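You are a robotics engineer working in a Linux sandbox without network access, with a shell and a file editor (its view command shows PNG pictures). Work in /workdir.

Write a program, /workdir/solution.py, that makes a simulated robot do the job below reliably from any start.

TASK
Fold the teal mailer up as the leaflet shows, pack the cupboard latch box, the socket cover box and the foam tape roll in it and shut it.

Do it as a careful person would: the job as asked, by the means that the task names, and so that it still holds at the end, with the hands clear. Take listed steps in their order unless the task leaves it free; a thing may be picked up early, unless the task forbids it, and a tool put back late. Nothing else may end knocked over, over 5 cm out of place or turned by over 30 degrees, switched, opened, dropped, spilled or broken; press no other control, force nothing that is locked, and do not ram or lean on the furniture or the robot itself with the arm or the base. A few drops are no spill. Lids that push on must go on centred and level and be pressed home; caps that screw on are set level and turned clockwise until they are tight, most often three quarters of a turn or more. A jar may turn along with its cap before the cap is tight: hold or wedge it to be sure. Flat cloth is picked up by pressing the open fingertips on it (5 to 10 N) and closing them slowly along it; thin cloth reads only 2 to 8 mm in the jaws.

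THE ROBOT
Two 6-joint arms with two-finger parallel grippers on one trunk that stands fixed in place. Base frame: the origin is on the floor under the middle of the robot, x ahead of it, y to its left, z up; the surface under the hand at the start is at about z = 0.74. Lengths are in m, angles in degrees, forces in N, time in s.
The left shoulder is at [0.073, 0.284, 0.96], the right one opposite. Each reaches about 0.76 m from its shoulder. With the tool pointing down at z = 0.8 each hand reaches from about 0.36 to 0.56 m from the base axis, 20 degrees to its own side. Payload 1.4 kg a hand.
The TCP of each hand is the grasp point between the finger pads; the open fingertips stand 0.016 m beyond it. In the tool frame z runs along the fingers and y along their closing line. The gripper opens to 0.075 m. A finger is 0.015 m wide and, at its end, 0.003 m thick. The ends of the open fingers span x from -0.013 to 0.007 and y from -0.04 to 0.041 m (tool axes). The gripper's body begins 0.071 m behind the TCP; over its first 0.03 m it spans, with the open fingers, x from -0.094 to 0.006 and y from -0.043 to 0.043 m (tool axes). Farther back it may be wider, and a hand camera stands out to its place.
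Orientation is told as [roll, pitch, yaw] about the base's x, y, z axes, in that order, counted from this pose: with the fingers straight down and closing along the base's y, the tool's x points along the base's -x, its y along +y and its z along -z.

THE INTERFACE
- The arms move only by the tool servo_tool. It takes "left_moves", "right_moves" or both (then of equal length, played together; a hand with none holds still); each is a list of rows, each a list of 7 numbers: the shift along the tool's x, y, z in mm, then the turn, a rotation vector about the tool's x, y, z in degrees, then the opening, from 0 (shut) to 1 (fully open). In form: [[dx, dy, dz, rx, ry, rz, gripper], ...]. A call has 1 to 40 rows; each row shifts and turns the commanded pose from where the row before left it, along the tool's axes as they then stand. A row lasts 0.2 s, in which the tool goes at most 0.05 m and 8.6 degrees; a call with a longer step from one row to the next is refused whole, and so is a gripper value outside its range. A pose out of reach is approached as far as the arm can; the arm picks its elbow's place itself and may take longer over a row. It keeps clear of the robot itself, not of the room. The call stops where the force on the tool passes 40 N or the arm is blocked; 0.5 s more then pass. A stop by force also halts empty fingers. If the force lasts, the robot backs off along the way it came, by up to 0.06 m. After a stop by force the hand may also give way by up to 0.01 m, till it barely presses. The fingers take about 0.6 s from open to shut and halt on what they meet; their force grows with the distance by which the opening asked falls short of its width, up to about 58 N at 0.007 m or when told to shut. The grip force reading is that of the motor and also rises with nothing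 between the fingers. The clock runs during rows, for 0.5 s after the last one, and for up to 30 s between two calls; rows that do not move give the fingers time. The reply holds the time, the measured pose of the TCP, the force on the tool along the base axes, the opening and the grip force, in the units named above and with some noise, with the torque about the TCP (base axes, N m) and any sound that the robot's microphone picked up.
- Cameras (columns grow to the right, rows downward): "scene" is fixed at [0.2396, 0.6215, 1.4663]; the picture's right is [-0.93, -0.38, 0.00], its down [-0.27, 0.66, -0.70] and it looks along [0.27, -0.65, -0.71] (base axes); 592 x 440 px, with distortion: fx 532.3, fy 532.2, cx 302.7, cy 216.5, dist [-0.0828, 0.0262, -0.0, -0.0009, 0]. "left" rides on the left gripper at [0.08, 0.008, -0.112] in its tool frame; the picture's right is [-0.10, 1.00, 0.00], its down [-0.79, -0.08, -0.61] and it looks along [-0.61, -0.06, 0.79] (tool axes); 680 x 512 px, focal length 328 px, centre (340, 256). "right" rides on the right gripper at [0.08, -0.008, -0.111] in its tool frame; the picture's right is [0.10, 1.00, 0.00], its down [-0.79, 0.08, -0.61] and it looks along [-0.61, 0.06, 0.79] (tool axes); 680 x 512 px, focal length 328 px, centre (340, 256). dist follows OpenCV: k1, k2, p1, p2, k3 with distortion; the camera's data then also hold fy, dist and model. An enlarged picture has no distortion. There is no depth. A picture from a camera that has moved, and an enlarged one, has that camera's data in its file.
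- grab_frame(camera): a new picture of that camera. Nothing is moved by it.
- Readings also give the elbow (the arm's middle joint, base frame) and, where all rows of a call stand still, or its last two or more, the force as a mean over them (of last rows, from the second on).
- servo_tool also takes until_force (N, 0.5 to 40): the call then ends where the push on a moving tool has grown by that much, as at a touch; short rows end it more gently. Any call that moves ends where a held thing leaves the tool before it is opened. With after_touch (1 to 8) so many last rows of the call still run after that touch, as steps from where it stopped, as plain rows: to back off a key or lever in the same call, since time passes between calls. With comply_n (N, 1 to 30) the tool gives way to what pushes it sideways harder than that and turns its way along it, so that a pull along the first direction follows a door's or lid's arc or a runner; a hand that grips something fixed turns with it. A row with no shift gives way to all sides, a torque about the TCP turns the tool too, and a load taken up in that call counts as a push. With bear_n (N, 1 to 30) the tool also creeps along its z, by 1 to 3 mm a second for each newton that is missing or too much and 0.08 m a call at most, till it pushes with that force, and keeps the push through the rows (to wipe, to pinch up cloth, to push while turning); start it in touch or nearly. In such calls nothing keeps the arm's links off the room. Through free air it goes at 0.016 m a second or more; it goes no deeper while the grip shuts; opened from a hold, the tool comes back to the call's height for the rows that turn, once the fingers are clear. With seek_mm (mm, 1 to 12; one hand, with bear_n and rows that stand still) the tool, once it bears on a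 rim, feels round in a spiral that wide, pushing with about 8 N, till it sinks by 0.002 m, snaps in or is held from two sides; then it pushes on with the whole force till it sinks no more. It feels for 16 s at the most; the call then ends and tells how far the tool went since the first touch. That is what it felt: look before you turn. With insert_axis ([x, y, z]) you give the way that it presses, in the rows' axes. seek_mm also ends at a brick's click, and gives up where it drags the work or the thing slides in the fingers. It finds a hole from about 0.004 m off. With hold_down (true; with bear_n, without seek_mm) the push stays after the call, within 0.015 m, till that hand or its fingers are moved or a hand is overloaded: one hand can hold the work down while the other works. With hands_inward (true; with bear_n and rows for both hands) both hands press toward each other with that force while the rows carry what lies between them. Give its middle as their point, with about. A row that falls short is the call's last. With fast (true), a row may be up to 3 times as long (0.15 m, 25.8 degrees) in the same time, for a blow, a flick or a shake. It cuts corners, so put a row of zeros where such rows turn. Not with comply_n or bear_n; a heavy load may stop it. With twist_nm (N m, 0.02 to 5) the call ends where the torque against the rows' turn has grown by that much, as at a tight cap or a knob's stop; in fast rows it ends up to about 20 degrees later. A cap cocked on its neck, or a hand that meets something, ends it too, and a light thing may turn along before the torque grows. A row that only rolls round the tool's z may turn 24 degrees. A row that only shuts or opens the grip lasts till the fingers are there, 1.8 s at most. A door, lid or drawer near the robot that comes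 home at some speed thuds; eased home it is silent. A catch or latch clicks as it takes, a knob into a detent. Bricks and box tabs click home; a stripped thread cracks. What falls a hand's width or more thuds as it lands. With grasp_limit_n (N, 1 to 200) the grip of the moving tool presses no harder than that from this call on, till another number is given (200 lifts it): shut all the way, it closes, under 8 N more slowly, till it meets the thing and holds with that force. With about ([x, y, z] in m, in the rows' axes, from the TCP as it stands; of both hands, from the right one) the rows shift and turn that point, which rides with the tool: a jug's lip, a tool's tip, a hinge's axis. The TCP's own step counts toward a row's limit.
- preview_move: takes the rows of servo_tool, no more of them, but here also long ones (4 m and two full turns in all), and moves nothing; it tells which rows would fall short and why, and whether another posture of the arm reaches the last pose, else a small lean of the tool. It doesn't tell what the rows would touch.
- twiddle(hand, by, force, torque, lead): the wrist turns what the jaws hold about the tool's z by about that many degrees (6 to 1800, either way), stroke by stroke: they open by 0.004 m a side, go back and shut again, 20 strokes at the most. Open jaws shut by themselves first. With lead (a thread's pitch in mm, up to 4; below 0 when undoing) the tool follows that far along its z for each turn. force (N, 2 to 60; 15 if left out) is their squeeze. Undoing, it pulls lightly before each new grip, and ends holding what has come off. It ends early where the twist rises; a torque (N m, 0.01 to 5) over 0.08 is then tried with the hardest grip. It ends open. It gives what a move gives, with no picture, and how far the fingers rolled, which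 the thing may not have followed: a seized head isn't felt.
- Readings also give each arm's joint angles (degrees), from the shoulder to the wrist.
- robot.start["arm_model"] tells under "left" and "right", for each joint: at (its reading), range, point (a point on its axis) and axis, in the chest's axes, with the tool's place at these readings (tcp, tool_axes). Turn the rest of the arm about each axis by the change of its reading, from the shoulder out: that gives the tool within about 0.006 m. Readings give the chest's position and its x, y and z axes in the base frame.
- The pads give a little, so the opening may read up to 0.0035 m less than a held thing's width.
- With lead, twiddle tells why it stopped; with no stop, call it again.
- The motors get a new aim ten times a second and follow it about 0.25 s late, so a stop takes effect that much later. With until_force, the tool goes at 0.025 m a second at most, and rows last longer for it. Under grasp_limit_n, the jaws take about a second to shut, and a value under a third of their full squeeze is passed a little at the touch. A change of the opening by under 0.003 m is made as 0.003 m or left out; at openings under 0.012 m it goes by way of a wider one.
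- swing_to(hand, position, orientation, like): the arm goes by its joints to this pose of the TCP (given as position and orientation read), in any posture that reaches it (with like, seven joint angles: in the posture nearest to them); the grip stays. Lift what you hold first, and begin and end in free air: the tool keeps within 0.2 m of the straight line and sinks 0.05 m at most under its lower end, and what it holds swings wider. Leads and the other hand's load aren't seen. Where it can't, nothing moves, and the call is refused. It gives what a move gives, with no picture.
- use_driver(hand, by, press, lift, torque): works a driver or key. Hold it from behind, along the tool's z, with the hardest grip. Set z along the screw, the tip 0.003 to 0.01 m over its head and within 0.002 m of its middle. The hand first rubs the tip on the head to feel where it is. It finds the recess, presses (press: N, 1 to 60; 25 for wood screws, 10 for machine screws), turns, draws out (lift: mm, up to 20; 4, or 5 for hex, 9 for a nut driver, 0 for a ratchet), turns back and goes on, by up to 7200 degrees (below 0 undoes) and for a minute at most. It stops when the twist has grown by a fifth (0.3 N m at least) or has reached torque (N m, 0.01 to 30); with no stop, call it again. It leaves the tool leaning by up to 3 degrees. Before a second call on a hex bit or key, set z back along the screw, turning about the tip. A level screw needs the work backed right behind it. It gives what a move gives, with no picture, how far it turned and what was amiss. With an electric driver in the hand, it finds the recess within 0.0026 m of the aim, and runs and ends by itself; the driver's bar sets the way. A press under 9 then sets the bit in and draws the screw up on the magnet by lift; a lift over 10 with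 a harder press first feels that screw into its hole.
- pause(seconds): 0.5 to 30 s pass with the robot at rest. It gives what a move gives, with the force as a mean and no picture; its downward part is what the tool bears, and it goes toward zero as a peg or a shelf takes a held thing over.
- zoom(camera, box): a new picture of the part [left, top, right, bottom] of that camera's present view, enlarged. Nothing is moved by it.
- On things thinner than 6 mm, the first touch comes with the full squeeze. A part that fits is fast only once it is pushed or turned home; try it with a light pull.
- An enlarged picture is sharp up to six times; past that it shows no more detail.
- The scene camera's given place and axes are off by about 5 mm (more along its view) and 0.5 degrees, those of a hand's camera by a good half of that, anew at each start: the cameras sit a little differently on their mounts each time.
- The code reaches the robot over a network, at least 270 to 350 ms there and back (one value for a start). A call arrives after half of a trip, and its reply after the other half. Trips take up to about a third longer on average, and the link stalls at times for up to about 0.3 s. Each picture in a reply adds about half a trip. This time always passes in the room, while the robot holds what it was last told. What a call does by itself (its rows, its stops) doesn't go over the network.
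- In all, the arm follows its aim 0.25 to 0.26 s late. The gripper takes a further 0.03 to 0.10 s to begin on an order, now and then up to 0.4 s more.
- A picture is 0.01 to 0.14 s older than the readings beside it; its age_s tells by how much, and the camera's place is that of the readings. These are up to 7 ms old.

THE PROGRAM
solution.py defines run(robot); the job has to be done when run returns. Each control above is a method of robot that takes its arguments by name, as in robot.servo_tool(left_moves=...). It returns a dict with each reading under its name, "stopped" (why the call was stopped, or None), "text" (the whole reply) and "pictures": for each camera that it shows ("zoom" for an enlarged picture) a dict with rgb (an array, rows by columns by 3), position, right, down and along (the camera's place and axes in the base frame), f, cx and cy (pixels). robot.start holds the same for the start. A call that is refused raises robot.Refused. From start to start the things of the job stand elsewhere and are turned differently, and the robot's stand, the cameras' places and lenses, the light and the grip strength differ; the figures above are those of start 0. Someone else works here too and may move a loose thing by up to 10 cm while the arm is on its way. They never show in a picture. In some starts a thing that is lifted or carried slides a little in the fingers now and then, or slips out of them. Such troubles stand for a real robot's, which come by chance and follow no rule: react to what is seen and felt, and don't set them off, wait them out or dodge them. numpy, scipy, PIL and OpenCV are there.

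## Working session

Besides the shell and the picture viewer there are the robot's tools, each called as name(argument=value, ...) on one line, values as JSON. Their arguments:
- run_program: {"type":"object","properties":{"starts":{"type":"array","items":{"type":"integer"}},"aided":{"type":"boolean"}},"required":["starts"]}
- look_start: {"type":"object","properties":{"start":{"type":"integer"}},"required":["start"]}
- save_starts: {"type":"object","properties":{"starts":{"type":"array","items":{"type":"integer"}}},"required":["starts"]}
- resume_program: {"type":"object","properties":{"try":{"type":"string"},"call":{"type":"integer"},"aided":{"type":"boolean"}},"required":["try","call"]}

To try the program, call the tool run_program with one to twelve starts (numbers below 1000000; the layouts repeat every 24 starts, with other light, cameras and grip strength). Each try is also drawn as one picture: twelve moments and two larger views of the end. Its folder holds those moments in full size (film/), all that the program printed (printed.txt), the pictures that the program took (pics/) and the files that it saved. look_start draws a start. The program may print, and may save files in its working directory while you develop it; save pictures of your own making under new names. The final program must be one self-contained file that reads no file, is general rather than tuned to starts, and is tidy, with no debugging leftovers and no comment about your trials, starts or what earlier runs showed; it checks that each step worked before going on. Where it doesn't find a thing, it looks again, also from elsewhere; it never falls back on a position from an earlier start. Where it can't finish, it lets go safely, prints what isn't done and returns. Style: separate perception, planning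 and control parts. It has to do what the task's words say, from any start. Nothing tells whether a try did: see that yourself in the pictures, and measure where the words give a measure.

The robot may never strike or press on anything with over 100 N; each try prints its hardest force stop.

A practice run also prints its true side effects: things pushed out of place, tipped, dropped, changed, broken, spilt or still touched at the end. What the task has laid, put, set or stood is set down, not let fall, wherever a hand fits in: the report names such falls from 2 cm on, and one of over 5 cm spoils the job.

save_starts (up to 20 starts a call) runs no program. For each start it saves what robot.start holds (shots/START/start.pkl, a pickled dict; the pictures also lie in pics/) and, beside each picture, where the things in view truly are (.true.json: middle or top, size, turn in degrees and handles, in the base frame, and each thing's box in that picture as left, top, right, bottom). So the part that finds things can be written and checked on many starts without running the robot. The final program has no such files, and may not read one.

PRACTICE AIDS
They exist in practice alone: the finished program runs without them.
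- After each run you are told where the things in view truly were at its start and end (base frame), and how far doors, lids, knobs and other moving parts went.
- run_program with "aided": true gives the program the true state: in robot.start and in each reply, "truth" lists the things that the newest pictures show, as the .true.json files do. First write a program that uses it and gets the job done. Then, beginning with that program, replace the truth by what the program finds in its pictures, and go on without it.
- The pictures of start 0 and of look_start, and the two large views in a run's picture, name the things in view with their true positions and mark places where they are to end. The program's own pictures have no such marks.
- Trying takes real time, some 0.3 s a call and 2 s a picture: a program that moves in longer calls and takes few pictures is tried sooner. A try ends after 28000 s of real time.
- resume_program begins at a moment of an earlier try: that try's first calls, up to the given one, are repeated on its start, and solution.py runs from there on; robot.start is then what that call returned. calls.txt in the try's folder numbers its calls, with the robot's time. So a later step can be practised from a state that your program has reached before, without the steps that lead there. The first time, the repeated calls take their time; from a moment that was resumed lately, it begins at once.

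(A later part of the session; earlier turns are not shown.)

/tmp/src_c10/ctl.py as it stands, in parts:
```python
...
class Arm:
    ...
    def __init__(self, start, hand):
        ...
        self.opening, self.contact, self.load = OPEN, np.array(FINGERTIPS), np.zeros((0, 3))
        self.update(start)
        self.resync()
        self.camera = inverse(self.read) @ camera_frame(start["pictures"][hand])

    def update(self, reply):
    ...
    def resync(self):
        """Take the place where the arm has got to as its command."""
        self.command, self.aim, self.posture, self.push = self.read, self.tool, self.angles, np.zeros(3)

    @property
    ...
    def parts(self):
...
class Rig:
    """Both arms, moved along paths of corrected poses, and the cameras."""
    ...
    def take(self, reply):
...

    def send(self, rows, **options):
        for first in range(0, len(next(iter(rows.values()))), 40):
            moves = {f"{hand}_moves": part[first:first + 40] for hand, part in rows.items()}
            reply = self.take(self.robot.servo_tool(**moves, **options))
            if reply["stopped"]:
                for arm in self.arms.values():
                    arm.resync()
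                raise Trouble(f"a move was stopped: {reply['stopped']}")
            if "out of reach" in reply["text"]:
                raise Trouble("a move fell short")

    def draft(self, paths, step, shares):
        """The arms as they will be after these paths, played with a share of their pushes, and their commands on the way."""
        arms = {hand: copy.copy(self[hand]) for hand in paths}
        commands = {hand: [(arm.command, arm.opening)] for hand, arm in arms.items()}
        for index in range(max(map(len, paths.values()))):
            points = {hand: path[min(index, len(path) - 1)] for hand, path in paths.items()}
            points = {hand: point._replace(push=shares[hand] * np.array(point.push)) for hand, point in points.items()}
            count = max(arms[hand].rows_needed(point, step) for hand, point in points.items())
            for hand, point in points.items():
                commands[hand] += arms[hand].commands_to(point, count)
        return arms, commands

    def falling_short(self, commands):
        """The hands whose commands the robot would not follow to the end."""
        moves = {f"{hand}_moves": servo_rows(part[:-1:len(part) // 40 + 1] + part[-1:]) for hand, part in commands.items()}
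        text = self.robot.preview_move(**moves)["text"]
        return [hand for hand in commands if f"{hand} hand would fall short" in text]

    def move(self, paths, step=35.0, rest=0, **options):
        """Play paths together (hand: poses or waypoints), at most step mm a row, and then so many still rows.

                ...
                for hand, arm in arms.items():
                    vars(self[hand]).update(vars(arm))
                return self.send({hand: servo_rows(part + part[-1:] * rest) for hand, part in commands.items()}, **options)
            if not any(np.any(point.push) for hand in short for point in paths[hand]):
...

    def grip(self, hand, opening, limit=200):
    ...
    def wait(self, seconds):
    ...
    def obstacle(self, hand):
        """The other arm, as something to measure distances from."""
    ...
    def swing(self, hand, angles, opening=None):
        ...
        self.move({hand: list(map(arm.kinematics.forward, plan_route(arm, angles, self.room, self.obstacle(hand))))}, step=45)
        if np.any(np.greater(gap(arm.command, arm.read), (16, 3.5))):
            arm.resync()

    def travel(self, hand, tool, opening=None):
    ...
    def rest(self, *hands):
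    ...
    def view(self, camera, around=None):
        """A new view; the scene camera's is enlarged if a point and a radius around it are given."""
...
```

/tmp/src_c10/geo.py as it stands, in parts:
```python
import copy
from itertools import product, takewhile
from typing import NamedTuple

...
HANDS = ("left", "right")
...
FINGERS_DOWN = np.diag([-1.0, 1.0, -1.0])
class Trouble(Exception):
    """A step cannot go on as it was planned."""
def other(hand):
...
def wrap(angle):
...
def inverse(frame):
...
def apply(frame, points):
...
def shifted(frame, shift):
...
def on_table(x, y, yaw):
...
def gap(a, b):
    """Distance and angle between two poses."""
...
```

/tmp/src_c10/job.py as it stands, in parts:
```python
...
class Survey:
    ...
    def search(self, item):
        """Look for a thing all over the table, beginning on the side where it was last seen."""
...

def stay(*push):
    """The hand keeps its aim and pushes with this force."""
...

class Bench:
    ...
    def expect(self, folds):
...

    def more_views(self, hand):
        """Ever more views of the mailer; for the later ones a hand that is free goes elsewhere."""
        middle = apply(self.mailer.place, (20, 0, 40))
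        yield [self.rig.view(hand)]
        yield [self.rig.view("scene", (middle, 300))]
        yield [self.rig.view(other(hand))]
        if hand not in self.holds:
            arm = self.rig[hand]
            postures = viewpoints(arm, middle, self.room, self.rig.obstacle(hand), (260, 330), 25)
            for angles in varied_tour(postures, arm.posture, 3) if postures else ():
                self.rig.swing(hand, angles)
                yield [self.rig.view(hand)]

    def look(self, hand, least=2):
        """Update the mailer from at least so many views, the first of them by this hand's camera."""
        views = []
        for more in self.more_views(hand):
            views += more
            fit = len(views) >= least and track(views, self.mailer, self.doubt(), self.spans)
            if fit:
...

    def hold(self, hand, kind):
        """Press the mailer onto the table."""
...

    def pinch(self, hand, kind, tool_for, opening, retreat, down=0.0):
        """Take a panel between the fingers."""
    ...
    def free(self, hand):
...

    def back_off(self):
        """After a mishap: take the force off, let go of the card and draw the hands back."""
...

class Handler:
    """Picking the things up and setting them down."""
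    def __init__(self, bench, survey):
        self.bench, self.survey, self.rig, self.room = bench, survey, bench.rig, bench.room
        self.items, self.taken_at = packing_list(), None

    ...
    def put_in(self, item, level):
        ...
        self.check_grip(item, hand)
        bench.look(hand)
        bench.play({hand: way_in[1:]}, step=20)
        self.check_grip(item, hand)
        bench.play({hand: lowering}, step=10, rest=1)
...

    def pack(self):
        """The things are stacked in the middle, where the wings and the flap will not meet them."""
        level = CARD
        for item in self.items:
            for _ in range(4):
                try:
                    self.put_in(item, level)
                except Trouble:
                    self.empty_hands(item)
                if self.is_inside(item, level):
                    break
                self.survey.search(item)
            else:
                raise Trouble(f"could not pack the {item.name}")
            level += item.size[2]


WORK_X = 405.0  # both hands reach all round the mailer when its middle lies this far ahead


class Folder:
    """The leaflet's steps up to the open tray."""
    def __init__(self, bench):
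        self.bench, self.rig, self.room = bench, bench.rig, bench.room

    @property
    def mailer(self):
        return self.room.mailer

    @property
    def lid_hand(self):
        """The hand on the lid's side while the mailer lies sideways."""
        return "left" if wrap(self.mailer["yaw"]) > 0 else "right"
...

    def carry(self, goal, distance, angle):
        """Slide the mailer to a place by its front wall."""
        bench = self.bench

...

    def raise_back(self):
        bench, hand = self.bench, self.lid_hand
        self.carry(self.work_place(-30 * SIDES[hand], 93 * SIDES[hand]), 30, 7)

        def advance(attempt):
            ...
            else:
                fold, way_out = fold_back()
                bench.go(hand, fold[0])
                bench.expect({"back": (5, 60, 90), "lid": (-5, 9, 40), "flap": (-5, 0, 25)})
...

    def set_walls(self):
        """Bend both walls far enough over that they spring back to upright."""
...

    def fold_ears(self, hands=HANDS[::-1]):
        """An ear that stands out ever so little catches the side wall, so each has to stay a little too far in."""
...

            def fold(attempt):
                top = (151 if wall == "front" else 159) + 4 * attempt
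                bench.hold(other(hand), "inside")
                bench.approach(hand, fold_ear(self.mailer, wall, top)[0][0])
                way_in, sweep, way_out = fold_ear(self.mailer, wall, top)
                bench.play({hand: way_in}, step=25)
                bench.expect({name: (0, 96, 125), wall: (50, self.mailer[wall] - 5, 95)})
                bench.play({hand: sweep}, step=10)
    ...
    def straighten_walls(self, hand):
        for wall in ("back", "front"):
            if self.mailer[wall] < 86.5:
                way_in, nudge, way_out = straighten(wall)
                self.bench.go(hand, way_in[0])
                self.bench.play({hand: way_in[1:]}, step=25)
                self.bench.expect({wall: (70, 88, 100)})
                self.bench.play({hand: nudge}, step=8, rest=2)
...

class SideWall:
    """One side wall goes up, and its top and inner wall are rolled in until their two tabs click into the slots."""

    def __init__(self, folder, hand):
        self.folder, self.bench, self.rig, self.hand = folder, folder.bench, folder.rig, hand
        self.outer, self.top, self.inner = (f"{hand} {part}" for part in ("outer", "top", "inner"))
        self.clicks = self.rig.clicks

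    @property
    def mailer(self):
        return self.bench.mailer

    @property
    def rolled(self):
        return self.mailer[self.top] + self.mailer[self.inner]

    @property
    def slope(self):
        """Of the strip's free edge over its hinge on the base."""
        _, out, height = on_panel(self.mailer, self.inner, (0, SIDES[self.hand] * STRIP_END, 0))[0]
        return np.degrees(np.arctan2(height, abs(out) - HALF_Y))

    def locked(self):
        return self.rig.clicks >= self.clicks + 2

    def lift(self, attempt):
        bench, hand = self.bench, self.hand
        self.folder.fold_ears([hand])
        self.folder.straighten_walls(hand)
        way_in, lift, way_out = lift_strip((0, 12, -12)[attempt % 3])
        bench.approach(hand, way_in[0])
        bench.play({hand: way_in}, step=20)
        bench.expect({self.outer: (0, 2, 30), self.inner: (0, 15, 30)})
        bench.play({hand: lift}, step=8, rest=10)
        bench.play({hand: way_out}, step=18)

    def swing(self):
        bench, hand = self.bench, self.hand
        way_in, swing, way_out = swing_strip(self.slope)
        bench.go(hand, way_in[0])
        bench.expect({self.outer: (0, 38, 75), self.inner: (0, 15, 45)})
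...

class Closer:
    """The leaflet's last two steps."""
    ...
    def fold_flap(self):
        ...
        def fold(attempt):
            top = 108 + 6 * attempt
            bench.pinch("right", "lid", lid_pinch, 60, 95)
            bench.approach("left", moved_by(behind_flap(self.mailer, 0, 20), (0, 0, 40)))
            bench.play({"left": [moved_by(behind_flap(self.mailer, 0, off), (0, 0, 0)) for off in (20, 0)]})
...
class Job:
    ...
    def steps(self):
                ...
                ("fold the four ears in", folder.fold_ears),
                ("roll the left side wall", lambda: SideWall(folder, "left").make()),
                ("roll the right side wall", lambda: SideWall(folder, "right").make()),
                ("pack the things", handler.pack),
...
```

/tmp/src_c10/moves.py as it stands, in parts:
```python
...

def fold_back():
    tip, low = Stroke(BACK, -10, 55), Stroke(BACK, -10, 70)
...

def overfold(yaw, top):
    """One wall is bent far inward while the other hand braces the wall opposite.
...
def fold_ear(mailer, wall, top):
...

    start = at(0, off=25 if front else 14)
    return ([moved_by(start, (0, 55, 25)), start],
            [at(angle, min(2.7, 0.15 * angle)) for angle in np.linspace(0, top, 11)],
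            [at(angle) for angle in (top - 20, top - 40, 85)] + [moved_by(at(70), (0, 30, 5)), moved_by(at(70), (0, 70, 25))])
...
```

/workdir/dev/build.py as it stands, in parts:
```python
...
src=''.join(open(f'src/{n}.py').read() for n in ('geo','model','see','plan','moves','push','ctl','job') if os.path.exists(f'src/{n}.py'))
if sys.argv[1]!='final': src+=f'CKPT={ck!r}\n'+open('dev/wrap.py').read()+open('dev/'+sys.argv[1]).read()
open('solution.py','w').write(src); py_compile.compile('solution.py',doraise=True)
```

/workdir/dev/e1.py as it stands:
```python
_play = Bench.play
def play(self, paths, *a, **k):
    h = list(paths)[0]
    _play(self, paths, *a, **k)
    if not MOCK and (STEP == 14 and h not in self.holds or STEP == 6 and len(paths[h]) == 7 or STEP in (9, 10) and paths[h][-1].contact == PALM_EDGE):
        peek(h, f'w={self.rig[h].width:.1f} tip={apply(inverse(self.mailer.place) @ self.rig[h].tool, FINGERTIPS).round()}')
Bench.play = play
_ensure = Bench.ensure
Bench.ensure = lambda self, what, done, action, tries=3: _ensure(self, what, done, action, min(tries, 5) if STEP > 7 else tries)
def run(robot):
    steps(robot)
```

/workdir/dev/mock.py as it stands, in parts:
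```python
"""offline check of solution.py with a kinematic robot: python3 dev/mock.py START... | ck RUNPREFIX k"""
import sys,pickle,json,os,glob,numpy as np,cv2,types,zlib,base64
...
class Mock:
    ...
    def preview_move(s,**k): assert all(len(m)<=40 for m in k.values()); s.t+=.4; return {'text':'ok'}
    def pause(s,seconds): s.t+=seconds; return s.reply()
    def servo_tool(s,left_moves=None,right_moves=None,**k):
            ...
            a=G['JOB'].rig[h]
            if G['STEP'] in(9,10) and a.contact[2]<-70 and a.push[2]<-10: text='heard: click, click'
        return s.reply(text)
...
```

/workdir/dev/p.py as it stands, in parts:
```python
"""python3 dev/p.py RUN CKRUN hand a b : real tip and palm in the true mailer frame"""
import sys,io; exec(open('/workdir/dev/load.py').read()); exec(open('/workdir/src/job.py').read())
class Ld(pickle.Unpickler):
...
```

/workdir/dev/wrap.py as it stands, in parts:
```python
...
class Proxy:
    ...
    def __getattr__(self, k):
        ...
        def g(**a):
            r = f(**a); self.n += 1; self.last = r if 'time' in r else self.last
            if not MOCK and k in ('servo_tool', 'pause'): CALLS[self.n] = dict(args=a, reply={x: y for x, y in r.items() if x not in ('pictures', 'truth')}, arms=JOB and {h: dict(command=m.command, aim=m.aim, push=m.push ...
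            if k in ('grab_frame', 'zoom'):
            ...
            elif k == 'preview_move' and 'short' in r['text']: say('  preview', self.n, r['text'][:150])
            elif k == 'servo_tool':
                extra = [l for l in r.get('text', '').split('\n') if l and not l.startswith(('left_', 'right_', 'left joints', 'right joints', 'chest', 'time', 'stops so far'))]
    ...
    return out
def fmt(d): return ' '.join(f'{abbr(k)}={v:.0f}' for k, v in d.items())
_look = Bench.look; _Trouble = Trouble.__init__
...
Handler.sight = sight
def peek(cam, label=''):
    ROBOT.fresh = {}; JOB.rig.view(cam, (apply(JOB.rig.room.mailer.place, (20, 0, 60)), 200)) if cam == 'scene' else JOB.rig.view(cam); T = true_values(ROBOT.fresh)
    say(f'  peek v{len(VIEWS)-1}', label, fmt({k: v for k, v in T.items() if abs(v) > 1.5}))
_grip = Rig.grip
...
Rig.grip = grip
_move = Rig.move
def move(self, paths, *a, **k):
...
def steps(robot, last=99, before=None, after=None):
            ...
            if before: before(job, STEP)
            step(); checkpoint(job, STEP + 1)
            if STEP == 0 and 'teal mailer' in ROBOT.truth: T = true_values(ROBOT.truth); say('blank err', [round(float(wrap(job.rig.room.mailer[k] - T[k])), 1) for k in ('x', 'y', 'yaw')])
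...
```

View /workdir/dev/a.png

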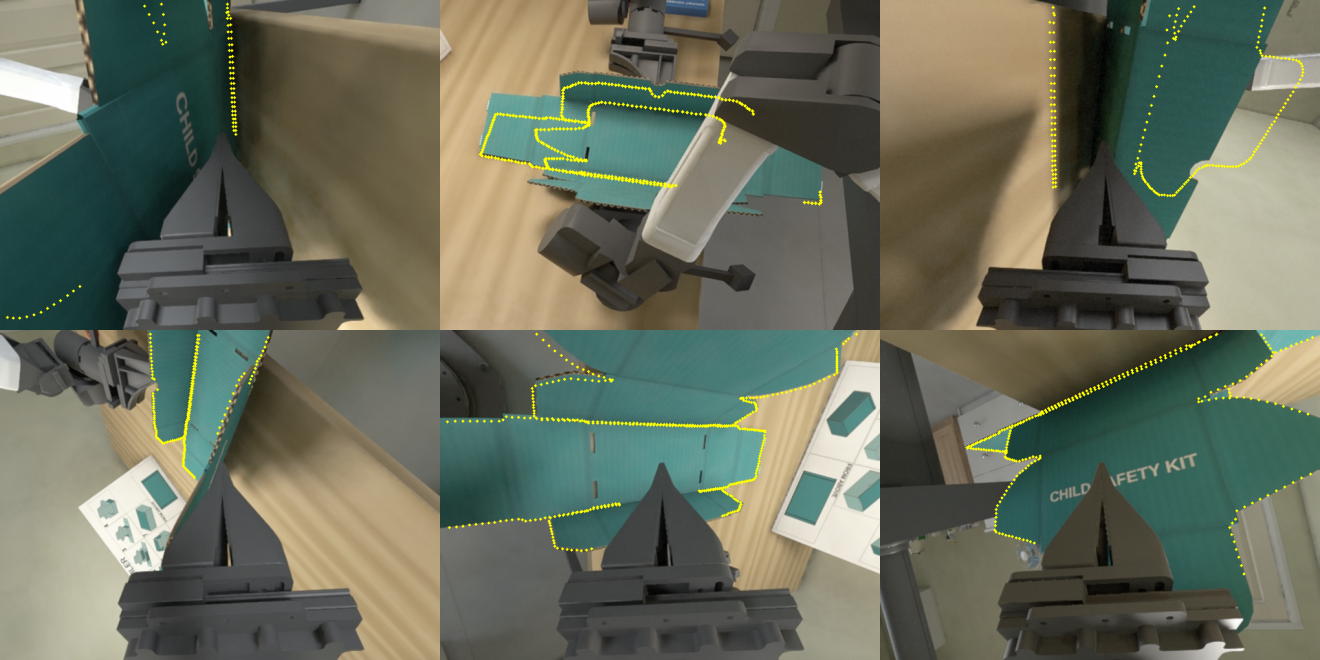

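```bash
cd /workdir; cat > /tmp/ed.py <<'E'
def sub(path, old, new, count=1):
    s=open(path).read(); assert s.count(old)>=1, (path, old[:60]); assert count!=1 or s.count(old)==1, ('many', old[:60]); open(path,'w').write(s.replace(old,new))
def between(path, a, b, new):
    s=open(path).read(); i=s.index(a); j=s.index(b,i+len(a)) if b else len(s); open(path,'w').write(s[:i]+new+s[j:])
E
cat > /tmp/e.py <<'E'
exec(open('/tmp/ed.py').read())
C='src/ctl.py'
sub(C,'''        self.update(start)
        self.resync()
        self.camera''','''        self.update(start)
        self.resync()
        self.adrift = False
        self.camera''')
sub(C,'''        """Take the place where the arm has got to as its command."""
        self.command, self.aim, self.posture, self.push = self.read, self.tool, self.angles, np.zeros(3)
''','''        """Take the place where the arm has got to as its command, which the robot's own may miss by a little."""
        self.command, self.aim, self.posture, self.push, self.adrift = self.read, self.tool, self.angles, np.zeros(3), True
''')
between(C,'    def send(self','    def draft(','''    def send(self, rows, **options):
        for first in range(0, len(next(iter(rows.values()))), 40):
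            moves = {f"{hand}_moves": part[first:first + 40] for hand, part in rows.items()}
            try:
                reply = self.take(self.robot.servo_tool(**moves, **options))
            except self.robot.Refused:
                reply = None
            if reply and reply["stopped"]:
                for arm in self.arms.values():
                    arm.resync()
                raise Trouble(f"a move was stopped: {reply['stopped']}")
            if not reply or "out of reach" in reply["text"]:
                for hand in rows:
                    self[hand].resync()
                    self.anchor(hand)
                raise Trouble("a move fell short")

    def anchor(self, hand):
        """Give the command on record as an absolute pose: the rows, which are all relative, then count from it again."""
        arm = self[hand]
        orientation = Rotation.from_matrix(arm.command[:3, :3] @ FINGERS_DOWN.T).as_euler("xyz", degrees=True)
        try:
            reply = self.robot.swing_to(hand=hand, position=((arm.command[:3, 3] - arm.shift) / 1000).tolist(),
                                        orientation=orientation.tolist(), like=np.insert(arm.posture, 2, 0).tolist())
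        except self.robot.Refused:
            reply = None
        arm.adrift = False
        if not reply or self.take(reply)["stopped"]:
            arm.resync()

''')
sub(C,'''                    vars(self[hand]).update(vars(arm))
''','''                    vars(self[hand]).update(vars(arm), adrift=arm.adrift or shares[hand] < 1)
''')
sub(C,'''        if np.any(np.greater(gap(arm.command, arm.read), (16, 3.5))):
            arm.resync()
''','''        if arm.adrift or np.any(np.greater(gap(arm.command, arm.read), (6.5, 1.6))):
            self.anchor(hand)
''')

M='src/moves.py'
between(M,'def fold_back():','def overfold(','''def swing_lid():
    """The lid goes up by its flap, which bends the back wall so far that the fingers can get behind it: swing, way out."""
    tip, low = Stroke(BACK, -10, 55), Stroke(BACK, -10, 70)
    return ([tip.at(320, 30), tip.at(312, 7), tip.at(290, 7)] + [tip.arc(HALF_X, 224, angle, 1) for angle in range(5, 96, 10)],
            [tip.arc(HALF_X, 224, angle) for angle in (80, 60, 42)] + [low.at(215, 70)])


def fold_back():
    """Fold, way out."""
    low = Stroke(BACK, -10, 70)
    return ([low.at(215, 70), low.at(135, 32)]
            + [low.arc(HALF_X, 58, angle, min(3.5, 0.1 * (angle - 30))) for angle in (35, 50, 65, 80, 95, 112)],
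            [low.arc(HALF_X, 58, 85), low.at(105, 45)])


''')
sub(M,'''    start = at(0, off=25 if front else 14)
    return ([moved_by(start, (0, 55, 25)), start],
            [at(angle, min(2.7, 0.15 * angle)) for angle in np.linspace(0, top, 11)],''','''    first = min(0, mailer[name])
    start = at(first, off=25 if front else 14)
    return ([moved_by(start, (0, 55, 25)), start],
            [at(angle, min(2.7, 0.15 * (angle - first))) for angle in np.linspace(first, top, 11)],''')

J='src/job.py'
between(J,'    def more_views(','    def look(','''    def more_views(self, hand):
        """Ever more views of the mailer; for the later ones a hand that is free goes elsewhere."""
        middle = apply(self.mailer.place, (20, 0, 40))
        yield self.rig.view(hand)
        yield self.rig.view("scene", (middle, 300))
        if other(hand) not in self.holds:
            yield self.rig.view(other(hand))
        if hand not in self.holds:
            arm = self.rig[hand]
            postures = viewpoints(arm, middle, self.room, self.rig.obstacle(hand), (260, 330), 40)
            for angles in varied_tour(postures, arm.posture, 3) if postures else ():
                self.rig.swing(hand, angles)
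                yield self.rig.view(hand)

''')
sub(J,'''        for more in self.more_views(hand):
            views += more
''','''        for view in self.more_views(hand):
            views.append(view)
''')
between(J,'    def hold(self','    def pinch(','''    def hold(self, hand, kind, force=None):
        """Press the mailer onto the table."""
        path = HOLDS[kind]
        bearing = path[-1] if force is None else path[-1]._replace(push=(0, 0, -force))
        if self.holds.get(hand) != kind:
            self.clear(other(hand))
            self.approach(hand, path[0])
            self.play({hand: path[:-2]}, step=25)
            self.holds[hand] = kind
            self.play({hand: [path[-2], bearing]}, step=5, rest=1)
        elif abs(self.rig[hand].push[2] - bearing.push[2]) > 1 and not self.rig[hand].adrift:
            self.play({hand: [stay(*bearing.push)]})

''')
between(J,'    def back_off(','class Handler:','''    def draw_back(self, hand):
        """Take the force off, let go of the card and leave along the fingers."""
        arm = self.rig[hand]
        if self.mailer and gap(arm.tool, standby(hand))[0] > 30 and self.mailer.distance(np.vstack(arm.parts())) < 90:
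            tool = arm.tool
            self.rig.move({hand: [tool]})
            if arm.width > 1.5:
                self.rig.grip(hand, min(OPEN, arm.width + 25))
            self.rig.move({hand: [shifted(backed(tool, 70), (0, 0, 5))]}, step=15)

    def back_off(self):
        """After a mishap both hands leave the mailer as well as they can, one that holds it last."""
        for hand in sorted(HANDS, key=self.holds.__contains__):
            with suppress(Trouble):
                if hand in self.holds:
                    self.free(hand)
                else:
                    self.draw_back(hand)
            with suppress(Trouble):
                self.rig.rest(hand)

    def recover(self):
        """Back off and find the mailer again, from either side."""
        self.back_off()
        try:
            self.look("left", least=3)
        except Trouble:
            self.back_off()
            self.look("right", least=4)

    def ensure(self, what, done, action, tries=3):
        """Repeat an action (it is told the number of the attempt) until its result is seen."""
        for attempt in range(tries):
            if done():
                return
            try:
                action(attempt)
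            except Trouble:
                self.recover()
        if not done():
            raise Trouble(f"could not {what}")

    def carry(self, goal, distance, angle):
        """Slide the mailer to a place by its front wall."""
        def reach(hand, pinch):
            def reachable(place):
                return all(posture_for(self.rig[hand], backed(place @ pinch, retreat)) is not None for retreat in (0, 75))

            return list(takewhile(reachable, [between(self.mailer.place, goal, share) for share in np.linspace(0, 1, 21)]))

        def slide(_):
            hand, index = max(product(HANDS, (0, 1)), key=lambda pair: len(reach(pair[0], wall_pinches(self.mailer)[pair[1]])))
            self.clear(other(hand))
            self.approach(hand, Waypoint(for_hand(hand, backed(wall_pinches(self.mailer)[index], 75)), opening=45))
            pinch = wall_pinches(self.mailer)[index]
            places = reach(hand, pinch)
            if len(places) < 2:
                raise Trouble("the front wall is out of reach")
            self.rig.move({hand: [backed(places[0] @ pinch, 60), places[0] @ pinch]}, step=15)
            self.rig.grip(hand, 0, 15)
            self.room.mailer = self.mailer.at(places[-1])
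            self.rig.move({hand: [shifted(place @ pinch, (0, 0, 3)) for place in places[::2]] + [places[-1] @ pinch]}, step=15)
            self.rig.grip(hand, 40)
            self.rig.move({hand: [backed(places[-1] @ pinch, 75)]}, step=20)
            self.look(hand)

        self.ensure("slide the mailer to its place", lambda: np.all(np.less(gap(self.mailer.place, goal), (distance, angle))),
                    slide, tries=5)

    def centre(self):
        """Bring the mailer back before the robot if it has been pushed away."""
        self.carry(on_table(WORK_X, 0, 0), 18, 6)


''')
between(J,'    def carry(self, goal, distance, angle):\n        """Slide the mailer to a place by its front wall."""\n        bench = self.bench','    def raise_back(','')
sub(J,'''WORK_X = 405.0  # both hands reach all round the mailer when its middle lies this far ahead


''','')
sub(J,'''def stay(*push):''','''WORK_X = 405.0  # both hands reach all round the mailer when its middle lies this far ahead


def stay(*push):''')
sub(J,'        self.carry(self.work_place(-30','        bench.carry(self.work_place(-30')
between(J,'''            else:
                fold, way_out = fold_back()''','''            bench.look(hand)

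        bench.ensure("raise the back wall"''','''            else:
                if self.mailer["back"] < 30:
                    swing, way_out = swing_lid()
                    bench.go(hand, swing[0])
                    bench.expect({"back": (0, 45, 90), "lid": (-5, 9, 70), "flap": (-5, 0, 25)})
                    bench.play({hand: swing}, step=16, rest=10)
                    bench.play({hand: way_out}, step=20)
                fold, way_out = fold_back()
                bench.go(hand, fold[0])
                bench.expect({"back": (0, 58, 90)})
                bench.play({hand: fold}, step=12)
                self.rig.wait(6)
                bench.play({hand: way_out}, step=14)
''')
between(J,'    def set_walls(','    def fold_ears(','''    def set_wall(self, wall, hand, yaw):
        """Bend a wall far enough over that it springs back to nearly upright."""
        bench, hands = self.bench, (hand, other(hand))
        way_in, both, alone, way_out = (dict(zip(hands, part)) for part in overfold(yaw, 161))

        def bend(_):
            bench.carry(self.work_place(-30 * SIDES[self.lid_hand], 93 * SIDES[self.lid_hand]), 50, 12)
            for each in hands:
                if gap(self.rig[each].aim, bench.placed(each, way_in[each][0]).tool)[0] > 30:
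                    bench.go(each, way_in[each][0]._replace(tool=backed(way_in[each][0].tool, 50)))
            bench.play(way_in, step=20)
            bench.expect({"back": (50, 84, 100), "front": (50, 84 if wall == "front" else 78, 100)})
            bench.creased.update(f"{side} {wall} ear" for side in SIDES)
            bench.play(both, step=10)
            bench.play(alone, step=8)
            self.rig.wait(8)
            bench.play(way_out, step=12)
            self.overfolded.add(wall)
            bench.look(hand, least=3)

        bench.ensure(f"set the {wall} wall upright", lambda: wall in self.overfolded and self.mailer[wall] > 79, bend, tries=4)

    def set_walls(self):
        self.set_wall("back", self.lid_hand, BACK)
        self.set_wall("front", other(self.lid_hand), FRONT)
        for hand in HANDS:
            self.rig.move({hand: [backed(self.rig[hand].aim, 50)]})

    def face_robot(self):
        self.bench.carry(self.work_place(0, 0), 20, 10)
        self.bench.carry(on_table(WORK_X, 0, 0), 10, 3)

''')
sub(J,'''        self.bench, self.rig, self.room = bench, bench.rig, bench.room

    @property
    def mailer(self):
        return self.room.mailer

    @property
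    def lid_hand''','''        self.bench, self.rig, self.room = bench, bench.rig, bench.room
        self.overfolded = set()

    @property
    def mailer(self):
        return self.room.mailer

    @property
    def lid_hand''')
sub(J,'''                bench.hold(other(hand), "inside")
                bench.approach(hand, fold_ear''','''                bench.centre()
                bench.hold(other(hand), "inside")
                bench.approach(hand, fold_ear''')
sub(J,'{name: (0, 96, 125)','{name: (-25, 97, 125)')
between(J,'class SideWall:','class Closer:','''class SideWall:
    """One side wall goes up, and its top and inner wall are rolled in until their two tabs click into the slots."""

    def __init__(self, folder, hand, clicks):
        self.folder, self.bench, self.rig, self.hand, self.clicks = folder, folder.bench, folder.rig, hand, clicks
        self.outer, self.top, self.inner = (f"{hand} {part}" for part in ("outer", "top", "inner"))

    @property
    def mailer(self):
        return self.bench.mailer

    @property
    def rolled(self):
        return self.mailer[self.top] + self.mailer[self.inner]

    @property
    def slope(self):
        """Of the strip's free edge over its hinge on the base."""
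        _, out, height = on_panel(self.mailer, self.inner, (0, SIDES[self.hand] * STRIP_END, 0))[0]
        return np.degrees(np.arctan2(height, abs(out) - HALF_Y))

    def locked(self):
        return self.rig.clicks >= self.clicks

    def lift(self, attempt):
        bench, hand = self.bench, self.hand
        way_in, lift, way_out = lift_strip((0, 12, -12)[attempt % 3])
        bench.hold(other(hand), "inside")
        bench.approach(hand, way_in[0])
        bench.play({hand: way_in}, step=20)
        bench.expect({self.outer: (0, 1, 30), self.inner: (0, 15, 30)})
        bench.play({hand: lift}, step=8, rest=10)
        bench.play({hand: way_out}, step=18)

    def swing(self):
        bench, hand = self.bench, self.hand
        bench.hold(other(hand), "inside", 20)
        way_in, swing, way_out = swing_strip(self.slope)
        bench.go(hand, way_in[0])
        bench.expect({self.outer: (0, 38, 75)})
        bench.play({hand: way_in}, step=10)
        self.rig.grip(hand, 0, 25)
        bench.play({hand: swing}, step=12, rest=10)
        bench.play({hand: way_out}, step=15)

    def coax(self):
        """Tabs that drag on the base are eased over it by a light pinch that slides upward."""
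        bench, hand, arm = self.bench, self.hand, self.rig[self.hand]
        for _ in range(3):
            if arm.width > 14 and not self.locked():
                self.rig.grip(hand, arm.width + 4)
                bench.play({hand: [press_strip(arm.opening, above=8)]}, step=6)
                self.rig.grip(hand, 6, 8)
                bench.play({hand: [press_strip(6, above=32)]}, step=4, rest=3)

    def seat(self):
        """The jaws squeeze and give way under the palm's pressure until the tabs find their slots."""
        for opening, force in ((12, 0), (11, 26), (3, 26), (12, 26), (12, 0), (3, 0), (3, 18), (12, 28), (7, 28), (14, 28)):
            if not self.locked():
                self.rig.grip(self.hand, opening)
                self.bench.play({self.hand: [press_strip(opening, force)]}, step=6, rest=2)
        self.bench.play({self.hand: [press_strip(self.rig[self.hand].opening)]})

    def roll(self):
        bench, hand, rolled = self.bench, self.hand, self.rolled
        bench.hold(other(hand), "inside", 20)
        way_in = (raise_strip if rolled < 55 else straddle_strip)(self.mailer[self.outer])
        bench.go(hand, way_in[0])
        bench.expect({self.outer: (30, 88, 100), self.top: (10, 85, 110), self.inner: (20, 95, 110)})
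        bench.play({hand: way_in}, step=14)
        bench.play({hand: roll_strip(0 if rolled < 55 else min(rolled - 20, 90)) + [press_strip(7, above=12)]}, step=7, rest=4)
        for _ in range(3):
            if not self.locked():
                self.coax()
                self.seat()
        self.rig.grip(hand, 40)
        self.rig.move({hand: [backed(self.rig[hand].aim, 110)]}, step=15)

    def press_top(self):
        bench, hand, path = self.bench, self.hand, HOLDS["on the side wall"]
        bench.hold(other(hand), "inside", 20)
        bench.approach(hand, path[0])
        bench.play({hand: path[:-2]}, step=20)
        bench.play({hand: path[-2:]}, step=5, rest=3)
        bench.play({hand: path[-2::-1]}, step=20)
        bench.expect({self.outer: (30, 88, 100), self.top: (10, 85, 110), self.inner: (20, 95, 110)})

    def advance(self, attempt):
        """The next piece of work, as the strip stands."""
        self.bench.centre()
        if self.mailer[self.outer] < 13 and self.rolled < 45:
            self.folder.fold_ears([self.hand])
            self.folder.straighten_walls(self.hand)
        if self.rolled > 160 and self.mailer[self.outer] > 80:
            self.press_top()
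        elif self.slope < 4:
            self.lift(attempt)
        elif self.mailer[self.outer] < 22 and self.rolled < 55:
            self.swing()
        else:
            self.roll()
        self.note_lock()
        self.bench.look(self.hand)

    def note_lock(self):
        if self.locked():
            self.bench.settle([self.outer, self.top, self.inner, f"{self.hand} front ear", f"{self.hand} back ear"])

    def make(self):
        self.bench.ensure(f"lock the {self.hand} side wall", self.locked, self.advance, tries=7)
        self.note_lock()


''')
sub(J,'''            if self.mailer[wall] < 86.5:
                way_in, nudge, way_out = straighten(wall)
''','''            if self.mailer[wall] < 82:
                way_in, nudge, way_out = straighten(wall)
                self.bench.hold(other(hand), "inside")
''')
sub(J,'self.bench.expect({wall: (70, 88, 100)})','self.bench.expect({wall: (70, 85, 100)})')
sub(J,'''        self.items, self.taken_at = packing_list(), None''','''        self.items, self.packed, self.taken_at = packing_list(), [], None''')
between(J,'    def pack(self):','class Folder:','''    def pack(self):
        """The things are stacked in the middle, where the wings and the flap will not meet them."""
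        for item in self.items[len(self.packed):]:
            level = CARD + sum(thing.size[2] for thing in self.packed)
            for _ in range(4):
                try:
                    self.bench.centre()
                    self.put_in(item, level)
                except Trouble:
                    self.empty_hands(item)
                    self.bench.recover()
                if self.is_inside(item, level):
                    break
                self.survey.search(item)
            else:
                raise Trouble(f"could not pack the {item.name}")
            self.packed.append(item)


''')
sub(J,'''            top = 108 + 6 * attempt
''','''            top = 108 + 6 * attempt
            bench.centre()
''')
sub(J,'''            def fold(attempt):
                if hand == "left":''','''            def fold(attempt):
                bench.centre()
                if hand == "left":''')
sub(J,'lambda: SideWall(folder, "left").make()','SideWall(folder, "left", clicks=2).make')
sub(J,'lambda: SideWall(folder, "right").make()','SideWall(folder, "right", clicks=4).make')
s=open(J).read().rstrip('\n')+'''

    def attempt(self, step):
        """A step that has given up gets one more chance from a fresh look."""
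        try:
            step()
        except Trouble:
            self.bench.back_off()
            if self.rig.room.table:
                self.bench.recover()
            step()

    def carry_out(self):
        steps = self.steps()
        for index, (_, step) in enumerate(steps):
            try:
                self.attempt(step)
            except Trouble as trouble:
                self.bench.back_off()
                print(f"Stopped: {trouble}. Not done: {'; '.join(what for what, _ in steps[index:])}.")
                return
        print("The mailer is folded, packed and shut.")


def run(robot):
    Job(robot).carry_out()
'''
open(J,'w').write(s)
sub('src/geo.py','import copy\n','import copy\nfrom contextlib import suppress\n')
W='dev/wrap.py'
sub(W,'            step(); checkpoint','            job.attempt(step); checkpoint')
sub(W,"if not MOCK and k in ('servo_tool', 'pause')","if not MOCK and k in ('servo_tool', 'pause', 'swing_to')")
sub(W,"            elif k == 'servo_tool':","            elif k in ('servo_tool', 'swing_to'):")
sub(W,"def fmt(d): return ' '.join(f'{abbr(k)}={v:.0f}' for k, v in d.items())","def fmt(d, p=0): return ' '.join(f'{abbr(k)}={v:.{p}f}' for k, v in d.items())")
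sub(W,"def peek(cam, label=''):","def peek(cam, label='', keys=None):")
sub(W,"fmt({k: v for k, v in T.items() if abs(v) > 1.5}))","fmt({k: T[k] for k in keys if k in T}, 1) if keys else fmt({k: v for k, v in T.items() if abs(v) > 1.5}))")
sub(W,"_move = Rig.move","""_anchor = Rig.anchor
def anchor(self, hand):
    a = self[hand]; g = np.round(gap(a.command, a.read), 1); f = a.adrift; _anchor(self, hand); say('  anchor', ROBOT.n, hand[0], f, g, '->', np.round(gap(a.command, a.read), 1), a.adrift)
Rig.anchor = anchor
_move = Rig.move""")
sub('dev/mock.py','    def pause(','    def swing_to(s,**k): s.t+=1; return s.reply()\n    def pause(')
sub('dev/mock.py',"if G['STEP'] in(9,10) and a.contact[2]<-70 and a.push[2]<-10:","if G['STEP'] in(9,10) and a.contact[2]<-70 and a.push[2]<-10 and G['JOB'].rig.clicks<2*(G['STEP']-8):")
open('dev/e1.py','w').write('''_play = Bench.play
def play(self, paths, *a, **k):
    h = list(paths)[0]
    _play(self, paths, *a, **k)
    if MOCK: return
    label = f'n{ROBOT.n} w={self.rig[h].width:.1f}/{self.rig[h].opening:.0f} P={np.linalg.norm(self.rig[h].push):.0f} tip={apply(inverse(self.mailer.place) @ self.rig[h].tool, FINGERTIPS).round()}'
    if STEP in (9, 10) and paths[h][-1].contact == PALM_EDGE:
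        if self.rig.clicks < 2 * (STEP - 8): peek(h, label, [f'{h} {p}' for p in ('outer', 'top', 'inner', 'front ear', 'back ear')] + ['front', 'back'])
    elif STEP == 14 and h not in self.holds: peek(h, label, ['lid', 'flap', 'left wing', 'right wing', 'front', 'back'])
    elif STEP == 5 and len(paths[h]) in (13, 4) and self.spans.get('flap'): peek(h, label, ['back', 'lid', 'flap'])
Bench.play = play
def run(robot):
    steps(robot)
''')
E
python3 /tmp/e.py && head -12 src/geo.py && python3 dev/build.py e1.py && (python3 dev/mock.py -q 0 12 & python3 dev/mock.py -q 2 17; wait); python3 dev/mock.py -q ck 066_start9 7;  python3 dev/mock.py -q ck 066_start12 7
```

```text
import copy
from contextlib import suppress
from itertools import product, takewhile
from typing import NamedTuple

import cv2
import numpy as np
from scipy.ndimage import gaussian_filter, map_coordinates
from scipy.optimize import least_squares
from scipy.spatial import cKDTree
from scipy.spatial.transform import Rotation

start 2
   854.0 TROUBLE 465 a pose is out of the right arm's reach
   860.8 TROUBLE 469 could not shut the lid
   869.7 TROUBLE 475 a pose is out of the right arm's reach
   876.5 TROUBLE 479 could not shut the lid
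   876.5 FAILED in 14 
   
start 17
   875.4 TROUBLE 481 a pose is out of the right arm's reach
   882.2 TROUBLE 485 could not shut the lid
   891.1 TROUBLE 491 a pose is out of the right arm's reach
   897.9 TROUBLE 495 could not shut the lid
   897.9 FAILED in 14 
   2r:stand=-16 11r:stand=0
start 0
   845.9 TROUBLE 463 a pose is out of the right arm's reach
   852.7 TROUBLE 467 could not shut the lid
   861.6 TROUBLE 473 a pose is out of the right arm's reach
   868.4 TROUBLE 477 could not shut the lid
   868.4 FAILED in 14 
   
start 12
   959.6 TROUBLE 509 a pose is out of the right arm's reach
   966.4 TROUBLE 513 could not shut the lid
   975.3 TROUBLE 519 a pose is out of the right arm's reach
   982.1 TROUBLE 523 could not shut the lid
   982.1 FAILED in 14 
   
runs/066_start9/ck_7.pkl
   552.2 FAILED in 7     self.swing(hand, angles, opening)
    ~~~~~~~~~~^^^^^^^^^^^^^^^^^^^^^^^
  File "solution.py", line 1602, in swing
    self.move({hand: list(map(arm.kinematics.forward, plan_route(arm, angles, self.room, self.obstacle(hand))))}, step=45)
    ~~~~~~~~~^^^^^^^^^^^^^^^^^^^^^^^^^^^^^^^^^^^^^^^^^^^^^^^^^^^^^^^^^^^^^^^^^^^^^^^^^^^^^^^^^^^^^^^^^^^^^^^^^^^^^^^^^^^^^
  File "solution.py", line 2564, in move
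    _move(self, paths, *a, **k)
    ~~~~~^^^^^^^^^^^^^^^^^^^^^^
  File "solution.py", line 1579, in move
    vars(self[hand]).update(vars(arm), adrift=arm.adrift or shares[hand] < 1)
                                              ^^^^^^^^^^
AttributeError: 'Arm' object has no attribute 'adrift'

{}
runs/066_start12/ck_7.pkl
   711.3 FAILED in 7     self.swing(hand, angles, opening)
    ~~~~~~~~~~^^^^^^^^^^^^^^^^^^^^^^^
  File "solution.py", line 1602, in swing
    self.move({hand: list(map(arm.kinematics.forward, plan_route(arm, angles, self.room, self.obstacle(hand))))}, step=45)
    ~~~~~~~~~^^^^^^^^^^^^^^^^^^^^^^^^^^^^^^^^^^^^^^^^^^^^^^^^^^^^^^^^^^^^^^^^^^^^^^^^^^^^^^^^^^^^^^^^^^^^^^^^^^^^^^^^^^^^^
  File "solution.py", line 2564, in move
    _move(self, paths, *a, **k)
    ~~~~~^^^^^^^^^^^^^^^^^^^^^^
  File "solution.py", line 1579, in move
    vars(self[hand]).update(vars(arm), adrift=arm.adrift or shares[hand] < 1)
                                              ^^^^^^^^^^
AttributeError: 'Arm' object has no attribute 'adrift'

{}
```

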